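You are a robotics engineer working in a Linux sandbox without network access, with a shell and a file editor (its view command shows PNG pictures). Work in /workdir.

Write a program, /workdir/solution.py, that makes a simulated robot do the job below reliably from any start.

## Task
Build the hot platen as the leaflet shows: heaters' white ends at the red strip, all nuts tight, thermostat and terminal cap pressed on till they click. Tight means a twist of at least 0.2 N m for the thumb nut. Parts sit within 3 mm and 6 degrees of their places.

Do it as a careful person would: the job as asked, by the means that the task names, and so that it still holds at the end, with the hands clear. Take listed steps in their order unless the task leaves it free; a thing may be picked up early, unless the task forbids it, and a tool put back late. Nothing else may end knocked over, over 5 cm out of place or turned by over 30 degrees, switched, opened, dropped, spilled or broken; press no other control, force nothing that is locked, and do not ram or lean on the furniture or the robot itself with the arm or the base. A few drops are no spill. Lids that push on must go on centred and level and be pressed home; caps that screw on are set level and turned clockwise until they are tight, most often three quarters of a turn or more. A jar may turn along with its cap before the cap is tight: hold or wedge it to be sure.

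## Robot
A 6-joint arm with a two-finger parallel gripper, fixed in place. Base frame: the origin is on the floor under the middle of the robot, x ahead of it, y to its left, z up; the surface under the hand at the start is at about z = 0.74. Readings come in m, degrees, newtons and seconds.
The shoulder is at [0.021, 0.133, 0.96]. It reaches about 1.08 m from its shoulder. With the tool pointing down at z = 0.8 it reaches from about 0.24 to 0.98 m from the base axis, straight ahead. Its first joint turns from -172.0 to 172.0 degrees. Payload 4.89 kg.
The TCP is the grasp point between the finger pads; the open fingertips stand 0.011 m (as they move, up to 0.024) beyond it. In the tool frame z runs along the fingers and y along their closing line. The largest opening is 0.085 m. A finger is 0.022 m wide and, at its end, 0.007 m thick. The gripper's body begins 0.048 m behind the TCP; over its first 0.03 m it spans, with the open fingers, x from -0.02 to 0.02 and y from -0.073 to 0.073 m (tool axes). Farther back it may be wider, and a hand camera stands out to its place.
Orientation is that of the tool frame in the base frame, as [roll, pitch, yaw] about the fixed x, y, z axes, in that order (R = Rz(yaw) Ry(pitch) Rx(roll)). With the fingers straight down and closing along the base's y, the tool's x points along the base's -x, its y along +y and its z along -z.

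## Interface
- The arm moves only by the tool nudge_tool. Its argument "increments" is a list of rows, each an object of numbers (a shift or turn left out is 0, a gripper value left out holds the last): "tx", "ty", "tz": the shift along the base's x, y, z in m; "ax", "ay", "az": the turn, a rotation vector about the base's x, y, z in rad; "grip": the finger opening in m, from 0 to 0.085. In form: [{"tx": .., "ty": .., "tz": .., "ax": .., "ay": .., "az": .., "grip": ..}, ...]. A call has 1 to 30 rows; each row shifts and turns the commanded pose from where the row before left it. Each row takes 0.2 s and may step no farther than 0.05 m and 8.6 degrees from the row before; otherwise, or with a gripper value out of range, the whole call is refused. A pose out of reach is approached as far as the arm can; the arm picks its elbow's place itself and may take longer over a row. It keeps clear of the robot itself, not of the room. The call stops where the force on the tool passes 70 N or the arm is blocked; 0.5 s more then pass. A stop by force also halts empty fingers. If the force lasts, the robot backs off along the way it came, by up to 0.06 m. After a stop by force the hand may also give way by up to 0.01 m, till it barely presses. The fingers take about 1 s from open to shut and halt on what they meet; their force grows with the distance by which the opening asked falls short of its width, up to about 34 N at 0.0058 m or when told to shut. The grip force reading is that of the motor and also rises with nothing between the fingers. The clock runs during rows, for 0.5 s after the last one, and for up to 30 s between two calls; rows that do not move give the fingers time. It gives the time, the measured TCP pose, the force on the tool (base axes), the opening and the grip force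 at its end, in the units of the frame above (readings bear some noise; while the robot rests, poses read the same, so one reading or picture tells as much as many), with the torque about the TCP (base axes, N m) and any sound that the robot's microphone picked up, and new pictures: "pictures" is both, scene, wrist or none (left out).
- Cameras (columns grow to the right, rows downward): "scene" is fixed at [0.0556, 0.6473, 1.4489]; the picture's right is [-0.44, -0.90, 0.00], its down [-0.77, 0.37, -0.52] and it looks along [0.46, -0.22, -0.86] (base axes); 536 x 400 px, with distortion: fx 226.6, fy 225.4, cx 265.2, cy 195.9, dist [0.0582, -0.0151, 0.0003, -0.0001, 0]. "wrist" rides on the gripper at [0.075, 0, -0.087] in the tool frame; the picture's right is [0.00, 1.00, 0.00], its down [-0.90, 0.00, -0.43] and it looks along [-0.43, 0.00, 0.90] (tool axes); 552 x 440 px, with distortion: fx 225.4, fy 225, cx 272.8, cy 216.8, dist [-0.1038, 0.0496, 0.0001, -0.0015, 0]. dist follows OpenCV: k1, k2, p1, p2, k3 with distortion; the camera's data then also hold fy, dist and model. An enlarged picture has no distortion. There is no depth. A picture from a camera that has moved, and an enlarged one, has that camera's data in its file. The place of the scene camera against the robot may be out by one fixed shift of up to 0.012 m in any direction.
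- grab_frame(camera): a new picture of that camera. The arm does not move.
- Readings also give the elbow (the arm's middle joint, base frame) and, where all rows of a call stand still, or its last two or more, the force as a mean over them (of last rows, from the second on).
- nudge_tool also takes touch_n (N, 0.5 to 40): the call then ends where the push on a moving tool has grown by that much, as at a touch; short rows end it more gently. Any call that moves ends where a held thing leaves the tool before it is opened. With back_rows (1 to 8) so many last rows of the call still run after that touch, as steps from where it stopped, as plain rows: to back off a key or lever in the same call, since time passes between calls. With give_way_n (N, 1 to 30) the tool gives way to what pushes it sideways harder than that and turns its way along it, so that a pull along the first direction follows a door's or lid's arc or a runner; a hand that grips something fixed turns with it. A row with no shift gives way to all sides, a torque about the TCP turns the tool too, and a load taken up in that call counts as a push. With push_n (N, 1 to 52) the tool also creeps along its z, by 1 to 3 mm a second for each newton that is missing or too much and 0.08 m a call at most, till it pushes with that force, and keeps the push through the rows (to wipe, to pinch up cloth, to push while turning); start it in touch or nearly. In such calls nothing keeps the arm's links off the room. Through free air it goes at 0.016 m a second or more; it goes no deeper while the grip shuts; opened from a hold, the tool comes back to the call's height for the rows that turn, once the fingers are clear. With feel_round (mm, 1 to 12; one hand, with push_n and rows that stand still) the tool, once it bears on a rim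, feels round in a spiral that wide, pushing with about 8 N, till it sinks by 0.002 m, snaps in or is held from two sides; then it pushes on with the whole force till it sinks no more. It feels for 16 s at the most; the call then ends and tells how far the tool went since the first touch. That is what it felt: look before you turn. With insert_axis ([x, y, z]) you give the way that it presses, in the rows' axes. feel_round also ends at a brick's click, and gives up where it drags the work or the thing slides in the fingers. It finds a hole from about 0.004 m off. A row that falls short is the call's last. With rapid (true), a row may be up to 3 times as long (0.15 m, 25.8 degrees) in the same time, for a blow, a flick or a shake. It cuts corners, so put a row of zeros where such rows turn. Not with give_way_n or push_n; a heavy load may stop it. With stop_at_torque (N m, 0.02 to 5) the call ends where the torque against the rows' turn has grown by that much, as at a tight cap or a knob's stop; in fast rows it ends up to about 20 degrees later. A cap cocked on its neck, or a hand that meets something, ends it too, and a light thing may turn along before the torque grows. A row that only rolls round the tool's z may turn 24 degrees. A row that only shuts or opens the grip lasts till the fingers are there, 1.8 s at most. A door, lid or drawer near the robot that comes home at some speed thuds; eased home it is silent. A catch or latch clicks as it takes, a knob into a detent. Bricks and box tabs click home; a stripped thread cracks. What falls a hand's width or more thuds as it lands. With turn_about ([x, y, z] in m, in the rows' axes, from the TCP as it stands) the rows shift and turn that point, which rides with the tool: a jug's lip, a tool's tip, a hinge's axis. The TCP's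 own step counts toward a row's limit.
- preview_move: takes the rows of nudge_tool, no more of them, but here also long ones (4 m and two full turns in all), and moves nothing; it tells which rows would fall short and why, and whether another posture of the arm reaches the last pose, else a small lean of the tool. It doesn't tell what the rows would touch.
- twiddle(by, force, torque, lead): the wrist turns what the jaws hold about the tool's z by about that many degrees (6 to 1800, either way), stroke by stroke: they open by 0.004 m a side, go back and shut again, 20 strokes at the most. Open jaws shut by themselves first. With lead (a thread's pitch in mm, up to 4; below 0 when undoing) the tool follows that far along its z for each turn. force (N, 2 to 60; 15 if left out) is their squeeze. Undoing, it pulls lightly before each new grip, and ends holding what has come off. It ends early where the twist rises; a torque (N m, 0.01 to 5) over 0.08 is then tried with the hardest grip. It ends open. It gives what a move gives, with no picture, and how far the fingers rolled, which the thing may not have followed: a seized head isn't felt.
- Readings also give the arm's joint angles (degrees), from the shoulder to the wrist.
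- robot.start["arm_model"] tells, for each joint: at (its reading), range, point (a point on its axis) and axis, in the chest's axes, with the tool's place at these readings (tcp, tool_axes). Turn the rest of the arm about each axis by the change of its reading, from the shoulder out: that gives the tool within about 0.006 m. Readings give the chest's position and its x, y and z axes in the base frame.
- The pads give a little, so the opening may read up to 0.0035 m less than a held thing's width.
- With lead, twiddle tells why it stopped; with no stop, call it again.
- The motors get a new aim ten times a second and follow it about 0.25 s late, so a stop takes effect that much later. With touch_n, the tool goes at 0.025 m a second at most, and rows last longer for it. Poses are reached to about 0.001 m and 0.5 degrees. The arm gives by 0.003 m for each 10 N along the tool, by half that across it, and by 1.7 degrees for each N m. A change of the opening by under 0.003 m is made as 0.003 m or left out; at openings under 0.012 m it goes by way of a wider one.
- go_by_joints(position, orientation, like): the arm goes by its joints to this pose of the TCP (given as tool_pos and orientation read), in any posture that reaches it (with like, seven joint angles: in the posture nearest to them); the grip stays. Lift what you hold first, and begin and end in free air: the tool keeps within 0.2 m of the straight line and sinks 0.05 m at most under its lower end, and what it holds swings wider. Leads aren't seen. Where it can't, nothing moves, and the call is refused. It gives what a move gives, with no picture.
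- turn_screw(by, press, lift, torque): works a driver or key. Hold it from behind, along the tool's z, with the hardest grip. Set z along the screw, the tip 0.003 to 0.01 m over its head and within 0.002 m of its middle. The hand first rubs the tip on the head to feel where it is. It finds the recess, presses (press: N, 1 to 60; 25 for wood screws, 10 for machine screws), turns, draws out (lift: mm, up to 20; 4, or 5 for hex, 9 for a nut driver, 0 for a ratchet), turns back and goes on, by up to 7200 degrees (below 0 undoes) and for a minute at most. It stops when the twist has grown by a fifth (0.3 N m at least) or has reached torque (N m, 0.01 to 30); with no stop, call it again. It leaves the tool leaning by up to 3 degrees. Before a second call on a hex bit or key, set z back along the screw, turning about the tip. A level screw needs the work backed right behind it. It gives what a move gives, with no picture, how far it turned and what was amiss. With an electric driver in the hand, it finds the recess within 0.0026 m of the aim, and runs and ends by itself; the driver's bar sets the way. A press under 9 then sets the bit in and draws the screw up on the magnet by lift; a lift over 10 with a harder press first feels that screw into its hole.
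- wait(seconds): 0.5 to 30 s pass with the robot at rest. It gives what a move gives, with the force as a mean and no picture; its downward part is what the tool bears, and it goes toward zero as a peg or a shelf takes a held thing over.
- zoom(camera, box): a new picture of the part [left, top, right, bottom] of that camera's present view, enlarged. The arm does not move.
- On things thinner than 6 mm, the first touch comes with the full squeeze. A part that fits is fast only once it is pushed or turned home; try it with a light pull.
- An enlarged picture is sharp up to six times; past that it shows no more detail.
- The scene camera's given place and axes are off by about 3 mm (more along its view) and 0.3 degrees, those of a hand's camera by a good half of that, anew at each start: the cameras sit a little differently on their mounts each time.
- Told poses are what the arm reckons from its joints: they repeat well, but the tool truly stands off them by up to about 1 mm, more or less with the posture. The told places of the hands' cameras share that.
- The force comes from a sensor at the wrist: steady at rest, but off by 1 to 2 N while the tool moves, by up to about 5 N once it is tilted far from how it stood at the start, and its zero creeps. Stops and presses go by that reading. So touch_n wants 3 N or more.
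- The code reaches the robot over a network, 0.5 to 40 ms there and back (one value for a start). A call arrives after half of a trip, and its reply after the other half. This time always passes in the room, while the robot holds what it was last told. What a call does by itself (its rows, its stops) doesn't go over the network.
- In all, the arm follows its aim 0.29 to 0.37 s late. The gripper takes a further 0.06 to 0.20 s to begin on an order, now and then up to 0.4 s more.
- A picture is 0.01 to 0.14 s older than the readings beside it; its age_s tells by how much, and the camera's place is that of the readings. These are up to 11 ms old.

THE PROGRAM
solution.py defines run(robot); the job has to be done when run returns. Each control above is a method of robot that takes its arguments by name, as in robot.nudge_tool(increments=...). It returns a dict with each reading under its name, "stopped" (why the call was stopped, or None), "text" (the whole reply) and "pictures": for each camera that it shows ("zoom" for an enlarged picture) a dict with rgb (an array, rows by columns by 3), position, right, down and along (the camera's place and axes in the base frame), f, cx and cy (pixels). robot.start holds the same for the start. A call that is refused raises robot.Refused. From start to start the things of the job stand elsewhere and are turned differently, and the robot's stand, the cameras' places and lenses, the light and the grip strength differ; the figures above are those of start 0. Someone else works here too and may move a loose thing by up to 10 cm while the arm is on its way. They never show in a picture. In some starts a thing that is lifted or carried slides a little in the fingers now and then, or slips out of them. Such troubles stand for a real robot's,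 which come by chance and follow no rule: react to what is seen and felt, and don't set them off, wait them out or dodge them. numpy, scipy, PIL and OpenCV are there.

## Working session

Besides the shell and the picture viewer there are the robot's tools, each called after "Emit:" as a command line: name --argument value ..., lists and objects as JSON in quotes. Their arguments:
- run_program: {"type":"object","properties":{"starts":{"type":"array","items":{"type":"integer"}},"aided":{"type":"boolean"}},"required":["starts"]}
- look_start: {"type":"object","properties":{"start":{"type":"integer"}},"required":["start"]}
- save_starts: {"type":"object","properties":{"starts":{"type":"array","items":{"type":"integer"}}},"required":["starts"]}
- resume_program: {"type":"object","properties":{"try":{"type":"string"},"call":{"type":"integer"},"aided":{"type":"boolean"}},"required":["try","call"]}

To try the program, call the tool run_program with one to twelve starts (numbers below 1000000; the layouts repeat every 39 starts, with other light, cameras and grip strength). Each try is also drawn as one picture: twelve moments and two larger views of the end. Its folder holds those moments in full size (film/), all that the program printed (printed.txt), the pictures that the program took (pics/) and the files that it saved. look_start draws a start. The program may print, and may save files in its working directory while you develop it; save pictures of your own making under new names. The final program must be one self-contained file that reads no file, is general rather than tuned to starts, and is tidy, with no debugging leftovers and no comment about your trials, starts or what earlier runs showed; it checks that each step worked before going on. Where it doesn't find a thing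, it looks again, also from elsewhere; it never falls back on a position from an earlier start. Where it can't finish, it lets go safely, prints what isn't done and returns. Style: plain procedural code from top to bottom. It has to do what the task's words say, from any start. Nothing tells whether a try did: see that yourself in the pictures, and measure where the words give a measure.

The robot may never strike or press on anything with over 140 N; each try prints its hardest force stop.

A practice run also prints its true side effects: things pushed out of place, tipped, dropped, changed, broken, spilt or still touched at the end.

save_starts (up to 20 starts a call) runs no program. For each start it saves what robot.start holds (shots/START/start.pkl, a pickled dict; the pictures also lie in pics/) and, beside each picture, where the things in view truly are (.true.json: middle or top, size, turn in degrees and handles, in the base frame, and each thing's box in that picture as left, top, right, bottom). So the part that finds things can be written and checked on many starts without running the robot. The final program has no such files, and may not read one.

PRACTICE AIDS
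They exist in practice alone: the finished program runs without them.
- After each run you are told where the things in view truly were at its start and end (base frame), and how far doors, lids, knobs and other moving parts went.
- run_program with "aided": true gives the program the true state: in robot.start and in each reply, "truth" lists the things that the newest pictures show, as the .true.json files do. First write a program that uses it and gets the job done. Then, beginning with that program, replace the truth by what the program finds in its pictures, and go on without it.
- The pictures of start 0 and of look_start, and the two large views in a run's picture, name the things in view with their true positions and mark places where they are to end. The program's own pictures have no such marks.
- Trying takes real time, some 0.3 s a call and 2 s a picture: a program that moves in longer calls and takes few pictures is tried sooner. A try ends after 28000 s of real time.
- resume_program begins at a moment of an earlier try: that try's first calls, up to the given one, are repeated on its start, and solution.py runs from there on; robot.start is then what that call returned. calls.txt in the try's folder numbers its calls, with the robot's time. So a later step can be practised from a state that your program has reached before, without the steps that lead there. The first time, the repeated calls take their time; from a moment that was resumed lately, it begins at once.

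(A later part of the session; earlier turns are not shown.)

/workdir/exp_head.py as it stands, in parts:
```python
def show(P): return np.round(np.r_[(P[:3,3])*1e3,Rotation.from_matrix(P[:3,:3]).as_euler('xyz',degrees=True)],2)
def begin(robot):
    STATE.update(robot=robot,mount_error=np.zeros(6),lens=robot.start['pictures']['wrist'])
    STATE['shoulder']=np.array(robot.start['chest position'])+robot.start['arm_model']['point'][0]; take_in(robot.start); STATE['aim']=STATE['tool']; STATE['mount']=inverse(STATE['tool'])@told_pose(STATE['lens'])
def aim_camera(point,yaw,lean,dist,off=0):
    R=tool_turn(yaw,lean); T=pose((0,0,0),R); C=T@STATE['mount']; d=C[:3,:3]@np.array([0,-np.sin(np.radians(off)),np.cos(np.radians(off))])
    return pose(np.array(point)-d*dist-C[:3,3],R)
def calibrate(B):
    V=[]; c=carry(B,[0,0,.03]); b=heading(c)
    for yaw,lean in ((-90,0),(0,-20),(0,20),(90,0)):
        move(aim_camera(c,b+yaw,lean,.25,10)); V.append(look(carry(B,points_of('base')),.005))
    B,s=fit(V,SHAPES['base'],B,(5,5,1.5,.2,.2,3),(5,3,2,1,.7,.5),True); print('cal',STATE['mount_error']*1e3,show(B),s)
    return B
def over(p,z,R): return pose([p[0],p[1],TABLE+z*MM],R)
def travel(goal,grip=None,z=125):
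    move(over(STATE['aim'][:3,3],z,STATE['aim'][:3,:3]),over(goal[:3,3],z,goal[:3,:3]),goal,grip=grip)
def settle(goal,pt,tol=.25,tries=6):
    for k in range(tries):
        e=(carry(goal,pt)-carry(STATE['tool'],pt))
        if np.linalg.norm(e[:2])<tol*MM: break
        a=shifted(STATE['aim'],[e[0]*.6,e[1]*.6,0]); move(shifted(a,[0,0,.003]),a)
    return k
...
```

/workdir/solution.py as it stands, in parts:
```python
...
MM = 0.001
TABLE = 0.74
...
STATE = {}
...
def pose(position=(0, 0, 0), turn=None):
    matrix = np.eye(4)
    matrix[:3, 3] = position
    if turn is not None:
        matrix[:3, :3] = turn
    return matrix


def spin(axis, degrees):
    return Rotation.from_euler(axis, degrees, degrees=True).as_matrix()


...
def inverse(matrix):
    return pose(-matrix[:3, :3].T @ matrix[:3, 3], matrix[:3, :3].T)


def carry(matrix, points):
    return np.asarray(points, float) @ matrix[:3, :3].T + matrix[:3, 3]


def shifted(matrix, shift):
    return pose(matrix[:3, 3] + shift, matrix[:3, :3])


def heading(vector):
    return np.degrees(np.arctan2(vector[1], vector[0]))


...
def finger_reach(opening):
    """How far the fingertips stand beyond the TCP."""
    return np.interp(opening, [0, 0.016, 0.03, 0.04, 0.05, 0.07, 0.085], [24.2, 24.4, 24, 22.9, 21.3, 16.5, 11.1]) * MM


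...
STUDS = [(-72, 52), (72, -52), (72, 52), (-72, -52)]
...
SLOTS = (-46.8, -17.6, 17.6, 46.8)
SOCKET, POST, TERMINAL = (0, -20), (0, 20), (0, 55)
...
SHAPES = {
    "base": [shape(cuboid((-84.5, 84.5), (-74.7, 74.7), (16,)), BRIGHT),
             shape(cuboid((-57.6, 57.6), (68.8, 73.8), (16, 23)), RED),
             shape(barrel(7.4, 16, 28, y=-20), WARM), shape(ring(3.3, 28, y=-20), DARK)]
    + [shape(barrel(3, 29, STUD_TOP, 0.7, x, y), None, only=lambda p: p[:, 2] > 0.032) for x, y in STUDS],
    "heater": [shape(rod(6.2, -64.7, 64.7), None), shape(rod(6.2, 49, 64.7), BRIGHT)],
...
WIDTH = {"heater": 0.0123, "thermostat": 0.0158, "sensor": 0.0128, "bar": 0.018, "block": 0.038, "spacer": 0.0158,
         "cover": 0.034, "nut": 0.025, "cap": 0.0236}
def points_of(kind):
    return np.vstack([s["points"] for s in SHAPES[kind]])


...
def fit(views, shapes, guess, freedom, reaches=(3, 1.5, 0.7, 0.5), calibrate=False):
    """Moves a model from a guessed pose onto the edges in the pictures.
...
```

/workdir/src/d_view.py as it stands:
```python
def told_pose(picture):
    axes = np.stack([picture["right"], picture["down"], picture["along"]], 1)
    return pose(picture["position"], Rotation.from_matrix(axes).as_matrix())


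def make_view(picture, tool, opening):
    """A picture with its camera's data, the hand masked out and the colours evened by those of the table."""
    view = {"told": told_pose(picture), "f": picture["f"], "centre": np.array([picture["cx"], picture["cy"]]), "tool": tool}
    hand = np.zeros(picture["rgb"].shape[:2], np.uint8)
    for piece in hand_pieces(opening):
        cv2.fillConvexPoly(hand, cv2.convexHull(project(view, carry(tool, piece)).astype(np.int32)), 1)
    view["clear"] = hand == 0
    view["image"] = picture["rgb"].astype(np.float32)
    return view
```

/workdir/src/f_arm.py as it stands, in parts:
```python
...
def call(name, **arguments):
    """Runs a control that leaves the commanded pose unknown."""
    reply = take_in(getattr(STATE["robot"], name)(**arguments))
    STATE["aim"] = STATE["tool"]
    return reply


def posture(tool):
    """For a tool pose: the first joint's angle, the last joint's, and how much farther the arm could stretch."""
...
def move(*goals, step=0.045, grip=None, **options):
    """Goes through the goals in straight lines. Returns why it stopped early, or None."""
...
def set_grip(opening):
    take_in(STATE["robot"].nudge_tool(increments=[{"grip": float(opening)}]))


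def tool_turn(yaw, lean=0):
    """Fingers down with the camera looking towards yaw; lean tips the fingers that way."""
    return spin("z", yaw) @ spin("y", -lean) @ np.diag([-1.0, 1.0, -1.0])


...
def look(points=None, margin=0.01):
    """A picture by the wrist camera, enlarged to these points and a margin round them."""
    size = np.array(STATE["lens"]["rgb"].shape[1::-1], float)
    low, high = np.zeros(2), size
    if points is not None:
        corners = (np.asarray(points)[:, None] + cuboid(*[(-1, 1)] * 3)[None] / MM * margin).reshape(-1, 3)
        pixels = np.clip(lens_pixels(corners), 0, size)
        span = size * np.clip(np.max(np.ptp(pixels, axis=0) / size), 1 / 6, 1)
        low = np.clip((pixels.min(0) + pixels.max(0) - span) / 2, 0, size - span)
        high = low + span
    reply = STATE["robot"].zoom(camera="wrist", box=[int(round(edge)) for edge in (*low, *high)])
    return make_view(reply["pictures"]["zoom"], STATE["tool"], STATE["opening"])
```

Emit:
run_program --starts '[1]'

```text
start 1: the program ran to its end; ended at 335 s after 289 calls; force stops 0; side effects: none; picture: runs/012_start1/film.png
truly, at the start (base frame, m): cartridge heater middle [0.463, 0.704, 0.75], turned -179.0 degrees; cartridge heater middle [0.483, 0.616, 0.758], turned -53.0 degrees; cartridge heater middle [0.504, 0.587, 0.758], turned -53.0 degrees; cartridge heater middle [0.526, 0.558, 0.758], turned -53.0 degrees; heat sensor middle [0.457, 0.433, 0.754], turned 39.0 degrees; copper clamp bar middle [0.387, 0.52, 0.745], turned -39.0 degrees; insulating block middle [0.387, 0.683, 0.746], turned 41.0 degrees; copper clamp bar middle [0.391, 0.388, 0.745], turned 119.0 degrees; insulating block middle [0.378, 0.872, 0.746], turned 175.0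 degrees; platen cover middle [0.918, 0.156, 0.767], turned 75.0 degrees; white spacer middle [0.781, 0.286, 0.747], turned 84.0 degrees; white spacer middle [0.769, 0.441, 0.747], turned -165.0 degrees; white spacer middle [0.626, 0.646, 0.747], turned -113.0 degrees; white spacer middle [0.726, 0.277, 0.747], turned 42.0 degrees; safety thermostat middle [0.767, 0.507, 0.749], turned -173.0 degrees; terminal cap middle [0.641, 0.125, 0.749], turned 9.0 degrees
truly, at the end (base frame, m): cartridge heater middle [0.463, 0.704, 0.75], turned -179.0 degrees; cartridge heater middle [0.483, 0.616, 0.758], turned -53.0 degrees; cartridge heater middle [0.504, 0.587, 0.758], turned -53.0 degrees; cartridge heater middle [0.526, 0.558, 0.758], turned -53.0 degrees; heat sensor middle [0.457, 0.432, 0.755], turned 38.0 degrees; copper clamp bar middle [0.387, 0.52, 0.745], turned -39.0 degrees; insulating block middle [0.387, 0.683, 0.746], turned 41.0 degrees; copper clamp bar middle [0.391, 0.388, 0.745], turned 119.0 degrees; insulating block middle [0.378, 0.872, 0.746], turned 175.0 degrees; platen cover middle [0.918, 0.156, 0.767], turned 75.0 degrees; white spacer middle [0.626, 0.646, 0.747], turned -113.0 degrees; safety thermostat middle [0.767, 0.506, 0.749], turned -174.0 degrees; terminal cap middle [0.641, 0.125, 0.749], turned 9.0 degrees; thumb nut middle [0.507, 0.304, 0.747], turned -84.0 degrees; thumb nut middle [0.666, 0.219, 0.747], turned 16.0 degrees; thumb nut middle [0.72, 0.37, 0.747], turned -113.0 degrees
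01  1.7985e+02  2.6000e-01 -1.2000e+02] [   0.46   -0.59   30.99  179.97    0.29 -120.  ] 0.8260159557606783
(0, 0) 1 [ 0.   0.  -2.8] [ 0.2  0.  -0.2] [-2.1, -2.3, 5.7] [0.0, 0.02, 0.02] False None
(0.6, 0) 3 [ 0.6  0.  -2.2] [0.8 0.  3.5] [-0.1, -0.7, 0.2] [0.07, -0.03, 0.01] False None
(0, 0.6) 1 [-0.2  0.6 -2.8] [ 0.   0.2 -0.3] [-1.5, -1.9, 6.3] [-0.02, 0.0, 0.01] False None
(-1, 0) 1 [-1.1  0.  -2.4] [-1.1  0.2 -1.1] [-2.5, -1.6, 8.7] [0.01, 0.01, 0.01] False None
(0, -1) 1 [ 0.1 -1.2 -2.2] [ 0.2 -1.1 -0.8] [-2.3, -1.7, 8.9] [0.04, 0.04, 0.02] False None
(1.4, 0) 5 [ 0.9 -0.2 -0.6] [ 0.9 -0.   3.6] [-0.5, -0.7, 2.9] [0.07, -0.05, 0.01] False None
(0, 1.4) 0 [ 0.1  1.6 -2.3] [-0.3  1.3 -0.8] [-2.5, -1.4, 8.5] [-0.01, -0.01, 0.0] False None
(-1.9, 0) 5 [-1.5 -0.1 -2.4] [-1.6  0.2 -1. ] [-2.4, -1.4, 8.6] [-0.01, 0.02, 0.02] True None
(0, -1.9) 5 [ 0.2 -2.6 -0.9] [ 0.3 -2.7 -0.9] [-0.7, -0.5, 0.7] [0.04, -0.08, 0.01] True None
(0, 2.6) 1 [ 0.1  2.7 -3. ] [-0.3  2.7 -0.9] [-2.4, -1.9, 8.7] [0.03, 0.03, 0.0] False None
after [ 8.8000e-01 -1.0000e-02  3.0950e+01  1.7998e+02  4.0000e-01 -1.2001e+02] 0.7569130517518272
nut [507.28 303.82 740.05  -0.    -0.    -0.  ] 0.9881656804733728
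(np.float64(19.950538605819638), np.float64(-0.04946139431043563), np.float64(0.38884459500287616)) [19.9, 28.3, 0.0, 117.1, 145.3, 90.1, -0.1]
 held 0.0253 [ 1.5000e-01  1.4000e-01  2.9450e+01 -1.7987e+02  6.0000e-02 -1.6000e+02] [   0.36   -0.42   28.77 -179.7     0.26 -159.99] 0.9445000556703934
(0, 0) 5 [-0.1 -0.2 -3. ] [ 0.2 -0.4  4.4] [2.2, -1.4, 0.6] [0.04, -0.04, 0.01] False None
(0.6, 0) 5 [ 0.6  1.2 -2.7] [0.6 0.9 4.4] [-0.9, -1.7, 1.4] [0.06, -0.04, 0.01] False None
(0, 0.6) 5 [ 0.   1.  -2.8] [0.7 0.7 4.1] [-1.0, -1.5, 1.4] [0.07, -0.01, 0.01] False None
(-1, 0) 5 [-1.3  0.2 -3.2] [-1.2  0.2 -1.2] [-0.5, -0.6, 0.8] [0.07, -0.03, 0.02] True None
(0, -1) 5 [ 0.5 -1.  -2.8] [ 0.5 -0.7  4.2] [-2.3, -0.8, 2.0] [0.05, -0.07, -0.01] False None
(1.4, 0) 5 [ 2.  -0.1 -2.8] [ 1.9 -0.  -1.2] [-0.5, -0.2, 1.0] [0.02, -0.07, 0.01] True None
(0, 1.4) 1 [ 0.1  1.2 -3.1] [-0.   1.4 -1.1] [-0.6, -0.5, 0.8] [0.08, -0.08, 0.0] True None
(-1.9, 0) 5 [-1.3  0.2 -3. ] [-1.4  0.  -1.2] [-0.5, -1.0, 1.0] [0.12, -0.03, 0.0] True None
(0, -1.9) 5 [-0.  -1.9 -2.3] [ 0.1 -1.5  4.5] [-1.4, -1.5, 2.1] [0.1, -0.01, 0.01] False None
(0, 2.6) 5 [ 0.1  2.8 -2.6] [-0.1  2.8 -1.2] [-0.4, -0.8, 1.0] [0.11, -0.02, 0.01] True None
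after [   0.7    -0.24   28.39 -179.85    0.47 -160.05] 0.9238650099887078
```

```bash
cd /workdir; R=$(ls -d runs/*|tail -1); head -31 $R/printed.txt
```

```text
cal [-1.69776629 -2.65130797 -1.24759381  0.74796723  0.41670036  4.1686264 ] [ 6.0153e+02  4.1777e+02  7.4032e+02  9.0000e-02 -1.4000e-01 -4.4990e+01] 0.7334257373691413
spacer [726.27 277.26 740.37  -0.    -0.    -0.  ] 0.9846349067909725
(np.float64(11.862632027256257), np.float64(71.96287054844377), np.float64(0.20586981454207265)) [11.8, 45.7, 0.0, 83.3, 129.1, 89.8, 71.9]
 held 0.0156 [1.0000e-02 9.0000e-02 2.7530e+01 1.7978e+02 1.0000e-02 1.1990e+02] [  0.32  -0.19  27.11 179.72   0.29 119.9 ] 0.7327480467062263
(0, 0) 0 [ 0.1  0.1 -2.8] [0.2 0.4 8.7] [0.0, -0.2, 0.2] [0.02, 0.0, 0.01] False None
(0.6, 0) 2 [ 0.6  0.1 -3.3] [ 0.5 -0.5  8.7] [-0.4, 0.1, 0.3] [-0.01, -0.05, 0.02] False None
(0, 0.6) 3 [-0.1  0.5 -3.3] [0.1 0.6 8.7] [0.2, -0.6, 0.2] [0.06, 0.01, 0.01] False None
(-1, 0) 2 [-1.1 -0.2 -3.3] [-0.4 -0.3 -0.5] [0.2, -0.3, -0.2] [0.04, 0.03, 0.0] True None
(0, -1) 5 [ 0.1 -0.6 -3.3] [ 0.3 -0.7  7.9] [0.1, -0.2, 0.1] [0.01, 0.03, 0.0] False None
(1.4, 0) 2 [ 1.4 -0.2 -3.1] [ 1.1 -0.3  8.7] [0.2, -0.1, 0.0] [0.07, -0.07, 0.01] False None
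(0, 1.4) 0 [-0.2  1.4 -3.1] [-0.2  1.7 -1.3] [-0.2, -0.3, 0.8] [0.04, 0.02, 0.01] True None
(-1.9, 0) 5 [-1.3  0.1 -3.3] [-0.7  0.1 -0.7] [-0.3, -0.1, -0.1] [0.02, -0.04, -0.01] True None
(0, -1.9) 0 [-0.1 -1.7 -2.8] [-0.1 -1.8 -1.2] [-0.4, -0.3, 0.6] [0.03, -0.05, 0.01] True None
(0, 2.6) 5 [ 0.8  2.5 -3. ] [ 0.6  2.8 -1.2] [-0.2, -0.1, 0.4] [0.01, 0.0, 0.0] True None
after [  0.53  -0.47  26.84 179.65   0.3  119.9 ] 0.431694989374863
sensor [457.33 433.17 740.    -0.     0.     0.  ] 1.0
(np.float64(34.41490627297261), np.float64(-100.68526225998656), np.float64(0.3401757962073037)) [34.4, 31.3, 0.0, 108.8, 140.3, 90.1, -100.7]
 held 0.0128 [ 4.00e-02  4.20e-01  4.05e+01  1.80e+02 -1.40e-01 -4.49e+01] [ 3.6000e-01 -8.0000e-02  4.0490e+01  1.7969e+02 -4.7000e-01 -4.4910e+01] 0.6529936248421252
(0, 0) 0 [-0.2 -0.  -2.7] [ 0.1 -0.2  6.8] [-0.2, -0.3, 0.4] [0.02, 0.01, 0.02] False None
(0.6, 0) 1 [ 0.5  0.  -3.2] [ 0.7 -0.4  6.9] [-0.8, -0.1, -0.1] [0.04, -0.11, 0.0] False None
(0, 0.6) 0 [-0.1  0.5 -3. ] [0.  0.3 6.7] [-0.2, -0.3, -0.1] [0.02, -0.01, 0.01] False None
(-1, 0) 0 [-1.   0.1 -2.9] [-1.2  0.3  0.2] [-0.3, -0.4, 0.8] [0.02, 0.0, 0.0] True None
(0, -1) 1 [ 0.1 -0.8 -3.1] [ 0.1 -0.4  6.2] [-3.0, 0.5, 0.7] [0.06, 0.05, 0.02] False None
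(1.4, 0) 5 [ 1.5 -0.1 -2.7] [ 0.7 -0.   5.6] [2.6, 0.8, 0.9] [0.01, -0.15, 0.02] False None
(0, 1.4) 2 [-0.   1.5 -3. ] [-0.1  1.2  0.2] [-0.3, 0.3, 0.2] [-0.04, -0.05, 0.01] True None
(-1.9, 0) 3 [-2.1  0.  -2.9] [-2.2  0.2  0.3] [-0.4, -0.2, 0.4] [0.04, -0.07, 0.02] True None
(0, -1.9) 0 [ 0.2 -1.8 -3.1] [ 0.1 -1.5  0.2] [-0.4, -0.4, 0.5] [0.05, -0.05, 0.0] True None
(0, 2.6) 0 [ 0.   2.4 -2.7] [-0.2  2.2  0.4] [-0.1, -0.5, 0.6] [0.05, -0.01, 0.01] True None
after [ 7.0000e-02 -1.5000e-01  4.0160e+01  1.7968e+02 -4.6000e-01 -4.4910e+01] 0.4738150788616022
thermostat [766.73 507.82 740.51  -0.     0.     0.  ] 1.0
(np.float64(26.796396493127546), np.float64(-33.203963384079266), np.float64(0.054106633804500204)) [26.8, 65.6, 0.0, 42.3, 107.8, 89.8, -33.3]
```

```bash
cd /workdir
python3 - <<'EOF'
s=open('src/d_view.py').read()
s=s.replace("def make_view(picture, tool, opening):","def make_view(picture, opening):").replace(''', "tool": tool}''','''}
    view["tool"] = view["told"] @ inverse(STATE["mount"])''').replace("carry(tool, piece)",'carry(view["tool"], piece)')
open('src/d_view.py','w').write(s)
s=open('src/f_arm.py').read()
s=s.replace('''["zoom"], STATE["tool"], STATE["opening"])''','''["zoom"], STATE["opening"])''')
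open('src/f_arm.py','w').write(s)
EOF
cat > exp2.py <<'EOF'
def rep(tag):
    r=STATE['reply']; print('  ',tag,r['clock'],r['force'],r['moment'],r['gripper_width'],[l for l in r['text'].split('\n') if not l.startswith(('clock','tool_pos','orient','force','moment','grip','joint','elbow','chest'))],{k:v for k,v in r.items() if 'sound' in k or 'heard' in k})
def held(kind,H,free=(2,2,2,1,1,1)):
    P=STATE['tool']@H; v=look(carry(P,points_of(kind)),.004)
    Q,s=fit([v],SHAPES[kind],v['tool']@H,free); return inverse(v['tool'])@Q,s
def pick2(kind,P,yaw,tip,free,lean=0):
    R=tool_turn(yaw,lean); w=WIDTH[kind]
    travel(over(P[:3,3],100 if kind=='cover' else 85,R),grip=w+.012,z=150)
    P,s=fit([look(carry(P,points_of(kind)),.01)],SHAPES[kind],P,free)
    g=shifted(pose(P[:3,3],R),[0,0,finger_reach(w)+tip*MM]); move(shifted(g,[0,0,.01]),g,step=.02); set_grip(0)
    H0=inverse(STATE['tool'])@P
    move(shifted(g,[0,0,.03]),step=.02)
    H,s2=held(kind,H0); print(kind,round(s,2),show(H0),show(H),round(s2,2),STATE['opening'])
    return H
def put(kind,H,B,seat,entry,yaw,push=0,off=(0,0)):
    S=B@seat; R=tool_turn(yaw)
    def goal(B,H,h):
        S=B@seat
        if kind in('heater','bar','block','cover'): T=S@inverse(H); T=pose((0,0,0),tool_turn(heading(-T[:3,0])))
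        else: T=pose((0,0,0),R)
        return pose(S[:3,3]+[off[0]*MM,off[1]*MM,h*MM]-T[:3,:3]@H[:3,3],T[:3,:3])
    g=goal(B,H,entry+20); travel(g,z=max(150,(g[2,3]-TABLE)/MM))
    H,s=held(kind,H,(1,1,1,1,1,1))
    B2=B
    if kind not in('cover','cap','nut'):
        B2,sb=fit([look(carry(B,points_of('base')),.003)],SHAPES['base'],B,(1,1,.5,0,0,.5),(1.5,1,.7,.5)); print('  local',show(inverse(B)@B2),round(sb,2),show(H),round(s,2))
    g=goal(B2,H,entry+3); move(g); n=settle(g,H[:3,3],.35,4)
    ht=lambda: (inverse(B2@seat)@STATE['tool']@H)[:3,3]*1e3
    e=ht(); st=move(shifted(STATE['aim'],[0,0,-min(entry+4,8)*MM]),step=.0015,touch_n=4)
    if not st and entry>4: st=move(shifted(STATE['aim'],[0,0,(4-entry-1)*MM]),step=.003,touch_n=6)
    print('  ',n,e.round(1),ht().round(1),bool(st)); rep('low')
    if ht()[2]>1.5 and kind!='nut' or ht()[2]>8 or push:
        call('nudge_tool',increments=[{}]*3,push_n=push or 8,feel_round=3); print('  ',ht().round(1)); rep('feel')
    if kind=='nut':
        for k in range(3):
            call('twiddle',by=1800,force=20,torque=.3,lead=1.0); print('  ',ht().round(1),show(STATE['tool'])); rep('twiddle')
            if 'rose' in STATE['reply']['text'] or 'torque' in STATE['reply']['text'] or ht()[2]<.5: break
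    set_grip(WIDTH[kind]+.006); move(shifted(STATE['aim'],[0,0,.04]),step=.02)
    v=look(carry(S,points_of(kind)),.01); Q,s=fit([v],SHAPES[kind],S,(2,2,2,1,1,1)); print('   end',show(inverse(S)@Q),round(s,2))
def run(robot):
    np.set_printoptions(suppress=True,linewidth=200)
    begin(robot); B=calibrate(pose([.6013,.4176,TABLE],spin('z',-44.4))); y0=heading(B[:3,1])
    at=lambda xy,z,yaw=0: pose(np.array([*xy,z])*MM,spin('z',yaw))
    for (xy,z,yaw,pitch),x in zip((((.526,.558),18,37,0),((.504,.587),18,37,0),((.483,.616),18,37,0),((.463,.704),10,-89,-4)),SLOTS):
        H=pick2('heater',pose([*xy,TABLE+z*MM],spin('z',yaw)@spin('y',pitch)),yaw,-4,(3,3,2,0,2,3)); put('heater',H,B,at((x,0),22.2,90),10,y0)
    H=pick2('thermostat',pose([.767,.507,TABLE]),60,8,(4,4,.5,0,0,0)); put('thermostat',H,B,at(POST,26),6,y0,push=30)
    H=pick2('sensor',pose([.457,.433,TABLE]),135,16,(4,4,.5,0,0,0)); put('sensor',H,B,at(SOCKET,17),11,y0,off=(1.2,1))
    for kind,L,z in (('bar',(((.391,.388),-61),((.387,.52),-39)),29),('block',(((.387,.683),41),((.378,.872),-5)),39)):
        for (xy,yaw),y in zip(L,(52,-52)):
            H=pick2(kind,pose([*xy,TABLE],spin('z',yaw)),yaw,2 if kind=='bar' else 6,(4,4,.5,0,0,3)); put(kind,H,B,at((0,y),z),78-z,0)
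    for xy,st,o in zip(((.726,.277),(.781,.286),(.769,.441),(.626,.646)),STUDS,(0,0,0,1.5)):
        H=pick2('spacer',pose([*xy,TABLE]),heading(xy),3,(4,4,.5,0,0,0)); put('spacer',H,B,at(st,51),27,y0,off=(o,o))
    H=pick2('cover',pose([.918,.156,TABLE],spin('z',75)),-15,33,(4,4,.5,0,0,3)); put('cover',H,B,at((0,0),41),13,0)
    for xy,st in zip(((.507,.304),(.666,.219),(.72,.37),(.788,.393)),STUDS):
        H=pick2('nut',pose([*xy,TABLE]),heading(xy)+(90 if xy[0]==.72 else 0),6,(4,4,.5,0,0,0)); put('nut',H,B,at(st,68),10,y0)
    H=pick2('cap',pose([.641,.125,TABLE]),10,5,(4,4,.5,0,0,0)); put('cap',H,B,at(TERMINAL,73),8,y0,push=30)
    move(shifted(STATE['aim'],[0,0,.05])); move(aim_camera(carry(B,[0,0,.05]),y0,30,.3,10)); look(carry(B,points_of('base')),.02)
EOF
cat src/[a-f]_*.py exp_head.py exp2.py > solution.py
```

```text
(no output)
```

Emit:
run_program --starts '[1]'

```text
start 1: the program ran to its end; ended at 837 s after 358 calls; force stops 0; side effects: none; picture: runs/013_start1/film.png
truly, at the start (base frame, m): cartridge heater middle [0.463, 0.704, 0.75], turned -179.0 degrees; cartridge heater middle [0.483, 0.616, 0.758], turned -53.0 degrees; cartridge heater middle [0.504, 0.587, 0.758], turned -53.0 degrees; cartridge heater middle [0.526, 0.558, 0.758], turned -53.0 degrees; heat sensor middle [0.457, 0.433, 0.754], turned 39.0 degrees; copper clamp bar middle [0.387, 0.52, 0.745], turned -39.0 degrees; insulating block middle [0.387, 0.683, 0.746], turned 41.0 degrees; copper clamp bar middle [0.391, 0.388, 0.745], turned 119.0 degrees; insulating block middle [0.378, 0.872, 0.746], turned 175.0 degrees; platen cover middle [0.918, 0.156, 0.767], turned 75.0 degrees; white spacer middle [0.781, 0.286, 0.747], turned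 84.0 degrees; white spacer middle [0.769, 0.441, 0.747], turned -165.0 degrees; white spacer middle [0.626, 0.646, 0.747], turned -113.0 degrees; white spacer middle [0.726, 0.277, 0.747], turned 42.0 degrees; safety thermostat middle [0.767, 0.507, 0.749], turned -173.0 degrees; terminal cap middle [0.641, 0.125, 0.749], turned 9.0 degrees
truly, at the end (base frame, m): cartridge heater middle [0.463, 0.704, 0.75], turned -166.0 degrees; copper clamp bar middle [0.385, 0.517, 0.749], turned -38.0 degrees; insulating block middle [0.378, 0.872, 0.746], turned 175.0 degrees; platen cover middle [0.601, 0.413, 0.807], turned -44.0 degrees; safety thermostat middle [0.819, 0.465, 0.749], turned -173.0 degrees; terminal cap middle [0.639, 0.452, 0.822], turned 45.0 degrees; thumb nut middle [0.586, 0.502, 0.816], turned 109.0 degrees; thumb nut middle [0.616, 0.326, 0.814], turned -86.0 degrees; thumb nut middle [0.72, 0.37, 0.747], turned -113.0 degrees; thumb nut middle [0.488, 0.457, 0.747], turned 77.0 degrees; heater plate middle [0.601, 0.414, 0.78], turned -45.0 degrees; sensor stand middle [0.668, 0.541, 0.75], turned -45.0 degrees; heater stand middle [0.494, 0.601, 0.749], turned -53.0 degrees
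ist at the wrist rose to the torque asked for'] {}
   end [ 0.38 -2.33  0.57  0.04  0.07 -0.09] 0.9
nut 0.94 [  0.92  -1.36  44.56 179.92   0.72 -62.3 ] [  0.5    0.52  44.58 179.82   0.57 -62.3 ] 0.91 0.0
   0 [-0.   0.3 12.6] [ 0.4  0.7 -2. ] False
   low 765.4 [0.1, -0.6, 0.7] [0.08, 0.01, 0.02] 0.0 [] {}
   [ 0.4  0.6 -2.2] [ 690.2  403.5  851.  -180.     0.4 -135.4]
   twiddle 767.5 [0.0, -0.7, 0.5] [0.09, 0.0, 0.02] 0.0 ['mean force: [0.03, -0.74, 0.5]', 'fingers rolled: 0.0', 'strokes: 0', 'stopped: the jaws are shut, and hold nothing'] {}
   end [ 0.27  0.2   0.09 -0.01  0.02 -0.  ] 0.04
nut 0.99 [  -0.68    0.39   30.13 -179.78    0.22 -153.3 ] [  -0.11    0.02   29.43 -179.65    0.47 -153.32] 0.97 0.0244
   3 [-0.2 -0.2 13. ] [0.1 0.  4.9] True
   low 785.2 [-0.3, -0.9, 1.0] [0.15, -0.05, 0.01] 0.0244 ["stopped in row 3: the force on the tool changed by as much as was asked; the commanded pose now lies on the row's line, as far along as the tool got"] {}
   [1.2 1.2 4.8] [ 515.7  432.6  843.5  179.9    0.2 -114.9]
   twiddle 806.4 [0.0, -0.9, 0.8] [0.13, 0.0, 0.01] 0.0 ['mean force: [-0.17, -1.05, 1.01]', 'fingers rolled: 160.0', 'strokes: 2', 'stopped: the grip shut on nothing'] {}
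   [1.2 1.2 4.8] [ 515.7  432.6  843.5  179.9    0.2 -114.9]
   twiddle 808.5 [0.0, -1.1, 0.5] [0.17, 0.01, 0.01] 0.0 ['mean force: [0.06, -1.0, 0.46]', 'fingers rolled: 0.0', 'strokes: 0', 'stopped: the jaws are shut, and hold nothing'] {}
   [1.2 1.2 4.8] [ 515.7  432.6  843.5  179.9    0.2 -114.9]
   twiddle 810.6 [0.2, -0.9, 0.5] [0.13, 0.04, 0.01] 0.0 ['mean force: [0.06, -1.02, 0.46]', 'fingers rolled: 0.0', 'strokes: 0', 'stopped: the jaws are shut, and hold nothing'] {}
   end [ 0.43 -0.45 -0.34  0.02  0.02 -0.  ] 0.02
cap 1.0 [   0.55    0.43   28.99  179.98   -0.1  -170.2 ] [   0.82    0.06   28.72 -179.85   -0.09 -170.21] 0.89 0.024
   0 [ 0.   0.  10.4] [0.3 0.4 9.3] True
   low 825.2 [-0.4, -1.0, 1.4] [0.14, -0.06, 0.02] 0.024 ["stopped in row 5: the force on the tool changed by as much as was asked; the commanded pose now lies on the row's line, as far along as the tool got"] {}
   [ 2.6 -3.8 -0.2]
   feel 831.7 [-0.5, -2.0, 4.5] [0.26, -0.06, 0.02] 0.024 ['mean force: [-0.31, -1.52, 9.02]', 'the tool went since the first touch: [-0.0014, -0.0045, -0.0091]', 'heard: snap', 'stopped in row 3: it sank and bears again, or is held from two sides; the commanded pose is now the measured one'] {'heard': 'snap'}
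   end [ 1.15 -1.22 -0.78  0.12  0.16  0.  ] 0.25
```

```bash
cd /workdir; R=$(ls -d runs/*|tail -1); head -c -3000 $R/printed.txt | sed 's/stopped in row.*got/TOUCH/' | cut -c1-330
```

```text
cal [-1.4892022  -2.44019513 -1.4808015   1.55277769 -0.40025786  4.83581929] [601.56 417.76 740.33   0.1   -0.13 -45.05] 0.7543174914685028
heater 0.82 [  -0.04    0.35   20.74 -179.9    -0.56 -179.95] [  -0.32   -0.08   20.37 -179.93   -0.49 -179.82] 0.83 0.0123
  local [ 0.   -0.14 -0.18  0.    0.   -0.05] 0.87 [   0.53   -0.07   20.11 -179.96   -0.15 -179.82] 0.83
   3 [-0.2 -0.5 12.7] [0.2 0.8 0.2] True
   low 26.8 [-0.7, 0.4, 0.0] [-0.01, -0.06, 0.02] 0.0123 ["TOUCH"] {}
   end [-0.48  0.81 -0.19 -0.   -0.01 -0.08] 0.85
heater 0.76 [ -0.42   0.4   20.38 179.6   -0.06 179.78] [  -0.38   -0.07   20.7   179.64    0.05 -179.81] 0.86 0.0123
  local [ 0.32 -0.66  0.04  0.   -0.    0.02] 0.86 [  -0.38   -0.04   20.65  179.61   -0.   -179.84] 0.87
   1 [-0.1 -0.2 12.5] [-0.1  0.1  0. ] False
   low 42.0 [-1.0, 0.1, 5.0] [-0.14, 0.18, 0.04] 0.0123 [] {}
   end [-0.49  0.04  0.42  0.01  0.33 -0.04] 0.9
heater 0.81 [  -0.26    0.17   20.36  180.     -0.27 -179.87] [   0.36   -0.08   19.69 -179.99   -0.07 -179.81] 0.85 0.0123
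  local [ 0.28 -0.31 -0.29  0.   -0.    0.02] 0.88 [   0.42   -0.07   19.53 -179.99   -0.2  -179.83] 0.85
   2 [-0.1  0.3 12.7] [0.7 0.  0.6] False
   low 59.2 [0.4, 0.0, 3.5] [0.04, -0.07, 0.03] 0.0123 [] {}
   end [ 0.55  0.1   0.05  0.01  0.07 -0.71] 0.59
heater 0.24 [  -1.43   -0.     25.71  179.93    4.77 -179.57] [  -1.07    0.29   25.7   179.97    4.77 -179.08] 0.64 0.0
  local [ 0.4  -0.39  0.05  0.    0.    0.04] 0.88 [  -0.69    0.17   25.56  179.98    4.89 -179.03] 0.31
   3 [ 0.1 -0.3 12.9] [ 0.2 -0.3 -1.4] False
   low 82.3 [-0.1, -0.1, 0.3] [0.02, -0.02, 0.01] 0.0 [] {}
   end [-1.87  0.8  -0.83  0.    0.11  0.61] 0.39
thermostat 0.0 [  -0.19   -0.18   32.1   179.95    0.09 -120.  ] [   0.21   -0.15   32.34  179.97    0.1  -120.  ] 0.03 0.0
  local [ 0.4  -0.39 -0.04  0.   -0.    0.  ] 0.81 [   0.21   -0.15   32.34  179.97    0.1  -120.  ] 0.0
   3 [0.2 0.4 9.6] [ 0.   0.4 -2.1] False
   low 100.9 [0.1, -0.2, 0.1] [0.03, 0.0, 0.02] 0.0 [] {}
   [ 3.8  1.1 -2.4]
   feel 118.1 [-1.4, 4.3, 7.3] [0.04, -0.01, -0.02] 0.0 ['mean force: [-1.34, 3.2, 7.44]', 'the tool went since the first touch: [0.0029, -0.0021, 0.0001]'] {}
   end [ 0.17  0.03  0.02 -0.    0.01  0.  ] 0.01
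sensor 1.0 [  0.14  -0.87  40.23 179.86  -0.   -45.2 ] [  -0.01   -0.07   40.11 -179.95    0.29  -45.19] 0.63 0.0128
  local [ 0.37 -0.4  -0.08  0.    0.   -0.01] 0.86 [  -0.     -0.13   40.1  -179.86    0.41  -45.2 ] 0.57
   3 [ 0.5  1.5 13.8] [ 0.6  1.6 10.8] True
   low 138.3 [-0.3, -0.2, 0.5] [0.03, -0.03, 0.01] 0.0128 ["TOUCH"] {}
   [-0.6 -0.   0.1]
   feel 144.7 [0.3, -0.3, 0.2] [0.03, -0.05, 0.01] 0.0128 ['mean force: [-0.48, -0.92, 6.87]', 'the tool went since the first touch: [-0.0027, -0.0003, -0.011]', 'stopped in row 3: it sank and bears again, or is held from two sides; the commanded pose is now the measured one'] {}
   end [-0.39 -0.1  -0.26  0.03  0.14  0.  ] 0.75
bar 1.0 [   0.13    0.21   26.94 -179.8     0.1  -179.53] [  -0.      0.01   27.11 -179.81    0.51 -179.7 ] 1.0 0.018
  local [-0.07 -0.14  0.22  0.   -0.   -0.07] 0.57 [  -0.05   -0.01   27.12 -179.81    0.51 -179.69] 0.86
   1 [ 0.4  0.3 51.9] [-0.3  0.6 -1. ] False
   low 164.8 [-0.4, -0.8, 1.8] [0.06, 0.04, 0.03] 0.018 [] {}
   end [-0.59  0.26 -0.83 -0.05 -0.45 -0.09] 0.9
bar 0.99 [  -0.15   -0.15   26.22 -179.8     0.3  -179.8 ] [  -0.43    1.82   26.17 -179.89    0.16  179.21] 0.33 0.0
  local [-0.06 -0.25  0.11  0.   -0.    0.02] 0.65 [   0.01    1.95   26.17 -179.91    0.24  179.38] 0.06
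   3 [-0.1  0.4 52.2] [-0.3 -0.1 -2.3] False
   low 187.2 [-0.3, -0.4, 0.5] [0.05, -0.05, 0.02] 0.0 [] {}
   end [ 1.11  0.24  0.02 -0.01  0.06 -0.06] 0.01
block 0.95 [  0.15  -0.19  28.99 179.99   0.1  175.99] [   0.74   -0.15   29.24 -179.95    0.39  178.14] 0.97 0.0387
  local [ 0.17 -0.29  0.14 -0.   -0.   -0.07] 0.34 [   0.62   -0.01   29.27 -179.88    0.36  178.18] 0.98
   3 [ 0.3  0.3 42.5] [ 0.4  0.1 -0.3] False
   low 209.6 [-1.0, -0.7, 2.8] [0.1, 0.03, 0.03] 0.0387 [] {}
   end [ 0.54  0.09 -0.03  0.06  0.03 -0.22] 0.88
block 0.97 [  1.74   3.61  48.   179.6   -0.3  179.54] [  0.58   3.48  51.06 179.48  -0.01 179.65] 0.92 0.0
  local [ 0.27 -0.75  0.25  0.    0.    0.04] 0.64 [ -0.1    3.38  51.1  179.5   -0.11 179.65] 0.18
   1 [ 0.4  0.2 41.9] [-0.1 -0.3 -2.3] False
   low 231.7 [-0.6, -0.7, 0.1] [0.1, -0.08, 0.02] 0.0 [] {}
   end [ 0.55 -0.71 -0.02  0.04 -0.   -0.1 ] 0.19
spacer 0.99 [  -0.32   -0.14   27.03  179.87   -0.06 -159.4 ] [   0.2     0.02   27.21 -179.99    0.09 -159.4 ] 0.78 0.0147
  local [ 0.   -0.12 -0.48  0.    0.   -0.1 ] 0.49 [   0.21    0.02   27.18 -179.98    0.12 -159.39] 0.7
   0 [ 0.1 -0.2 30.8] [ 0.3  0.3 15. ] True
   low 248.4 [-0.4, -0.7, 0.8] [0.08, -0.03, 0.02] 0.0147 ["TOUCH"] {}
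   [ 0.2 -1.2  0.7]
   feel 252.4 [-0.5, -0.3, 0.4] [0.05, -0.08, 0.01] 0.0147 ['mean force: [-1.42, -0.77, 5.78]', 'the tool went since the first touch: [-0.0009, -0.0009, -0.0144]', 'stopped in row 3: it sank and bears again, or is held from two sides; the commanded pose is now the measured one'] {}
   end [ 0.42 -0.91  0.3   0.12  0.1  -0.  ] 0.56
spacer 0.99 [  -0.35    0.18   26.72 -179.87    0.06 -159.9 ] [  -0.11    0.07   26.56 -179.72    0.2  -159.9 ] 0.72 0.0152
  local [ 0.48 -0.28  0.38  0.    0.   -0.03] 0.67 [  -0.05    0.03   26.38 -179.72    0.33 -159.9 ] 0.53
   3 [-0.5  0.3 29.8] [ 0.2  0.6 14.1] True
   low 271.9 [-0.2, -0.3, 1.0] [0.03, -0.01, 0.01] 0.0152 ["TOUCH"] {}
   [ -1.1  -0.5 -22.2]
   feel 278.0 [0.7, -0.2, 0.5] [0.04, -0.03, 0.01] 0.0152 ['mean force: [-0.9, -0.75, 4.84]', 'the tool went since the first touch: [-0.0015, 0.0001, -0.0364]', 'stopped in row 3: it sank and bears again, or is held from two sides; the commanded pose is now the measured one'] {}
   end [ 1.68 -0.17  0.01  0.02 -0.03  0.  ] 0.19
spacer 1.0 [  -0.04    0.05   27.47  179.81   -0.12 -150.4 ] [  -0.01    0.02   26.96 -179.98    0.07 -150.38] 0.81 0.0152
  local [ 0.27 -0.6  -0.19  0.   -0.   -0.  ] 0.48 [  -0.02    0.02   26.98 -179.97    0.07 -150.36] 0.69
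   0 [-0.   0.2 29.3] [ 0.2  0.6 14.5] True
   low 292.7 [-0.7, -0.8, 0.9] [0.1, -0.11, 0.0] 0.0152 ["TOUCH"] {}
   [-1.1 -0.1  0.1]
   feel 297.0 [-0.2, -0.7, 1.6] [0.06, -0.07, 0.01] 0.0152 ['mean force: [-1.11, -1.1, 6.51]', 'the tool went since the first touch: [-0.0011, 0.0007, -0.0144]', 'stopped in row 3: it sank and bears again, or is held from two sides; the commanded pose is now the measured one'] {}
   end [-0.62 -0.48  0.12  0.05  0.04  0.01] 0.52
spacer 1.0 [  -0.08   -0.17   27.45 -180.      0.   -134.  ] [   0.17    0.03   27.3  -179.83    0.07 -133.99] 0.71 0.0147
  local [ 0.24 -0.04 -0.11  0.    0.   -0.05] 0.62 [   0.22    0.04   27.18 -179.7     0.11 -133.98] 0.46
   3 [-0.2  1.7 30.2] [ 0.   1.8 29.2] True
   low 314.5 [-0.5, -0.6, 0.5] [0.09, -0.08, 0.01] 0.0147 ["TOUCH"] {}
   [-0.8 -1.5 15.1]
   feel 320.5 [-0.4, -0.9, 1.0] [0.12, -0.08, 0.02] 0.0147 ['mean force: [-0.45, -0.76, 7.06]', 'the tool went since the first touch: [-0.0028, -0.0019, -0.0141]', 'stopped in row 3: it sank and bears again, or is held from two sides; the commanded pose is now the measured one'] {}
   end [-0.11 -0.17 -0.06  0.09  0.05 -0.01] 0.13
cover 0.98 [ -0.53  -0.44  56.43 179.7   -0.    89.7 ] [ -0.26   0.    56.43 179.48   0.12  89.74] 0.95 0.0341
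   0 [-0.1 -0.1 15.7] [-0.2  0.1 11.8] True
   low 336.9 [0.0, -0.8, -3.2] [0.12, 0.0, 0.01] 0.0341 ["TOUCH"] {}
   [ 0.4 -1.4 -7.1]
   feel 341.1 [0.3, -0.4, -0.9] [0.07, -0.03, 0.01] 0.0341 ['mean force: [-0.99, -1.69, 1.7]', 'the tool went since the first touch: [-0.0014, -0.0015, -0.0052]', 'stopped in row 3: it sank and bears again, or is held from two sides; the commanded pose is now the measured one'] {}
   end [-0.08  0.72 -1.09  0.21 -0.35 -0.24] 0.22
nut 0.98 [   0.5     0.71   29.75 -180.      0.   -149.1 ] [   1.08   -0.01   29.28 -179.78    0.24 -149.08] 0.97 0.0244
   1 [-0.1  0.2 12.6] [ 0.1  0.2 10.4] True
   low 358.0 [-0.1, -0.5, 0.2] [0.02, 0.01, 0.02] 0.0244 ["TOUCH"] {}
   [ 1.2 -3.   5.5]
   feel 375.4 [0.9, 5.7, 6.4] [0.18, -0.09, 0.02] 0.0244 ['mean force: [0.73, 0.14, 7.8]', 'the tool went since the first touch: [-0.0012, -0.0032, -0.0005]'] {}
   [ 0.7 -3.2  4.3] [585.  501.9 841.8 179.8   0.2  64.4]
   twiddle 440.9 [-0.4, -0.6, 0.5] [0.09, -0.06, 0.01] 0.0376 ['mean force: [-0.35, -0.67, 0.35]', 'fingers rolled: 1060.0', 'strokes: 7'] {}
   [ 0.1 -3.3  2.6] [ 585.9  502.6  840.1 -179.5    0.1  134.6]
   twiddle 514.1 [0.2, -0.8, 0.4] [0.12, 0.03, 0.01] 0.0372 ['mean force: [0.18, -0.74, 0.32]', 'fingers rolled: 830.0', 'strokes: 7'] {}
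   [ 1.5 -4.4  2.9] [ 585.7  502.5  840.4 -179.8   -0.4 -115.3]
   twiddle 537.7 [0.2, -1.2, 0.4] [0.17, 0.03, 0.01] 0.0376 ['mean force: [0.29, -1.17, 0.23]', 'fingers rolled: 62.0', 'strokes: 3', 'stopped: the twist at the wrist rose to the torque asked for'] {}
   end [ 0.98 -3.13  0.19  0.16  0.31  0.05] 0.93
nut 1.0 [  -0.28   -0.18   29.74  179.84    0.16 -161.5 ] [   0.03    0.02   29.75 -179.96    0.42 -161.43] 0.93 0.0253
   0 [ 0.2  0.1 12.8] [ 0.2  0.1 11. ] True
   low 550.6 [0.4, -0.7, 0.8] [0.11, 0.07, 0.02] 0.0253 ["TOUCH"] {}
   [ 1.9 -2.8  5.4]
   feel 556.3 [0.6, -0.7, 0.8] [0.1, 0.01, 0.02] 0.0253 ['mean force: [-0.54, -0.55, 7.32]', 'the tool went since the first touch: [-0.0007, -0.0034, -0.0055]', 'stopped in row 3: it sank and bears again, or is held from two sides; the commanded pose is now the measured one'] {}
   [ 1.6 -2.8  3.3] [614.5 326.9 841.4 180.   -0.1  44.9]
   twiddle 622.1 [0.2, -1.2, 0.3] [0.18, 0.03,
```

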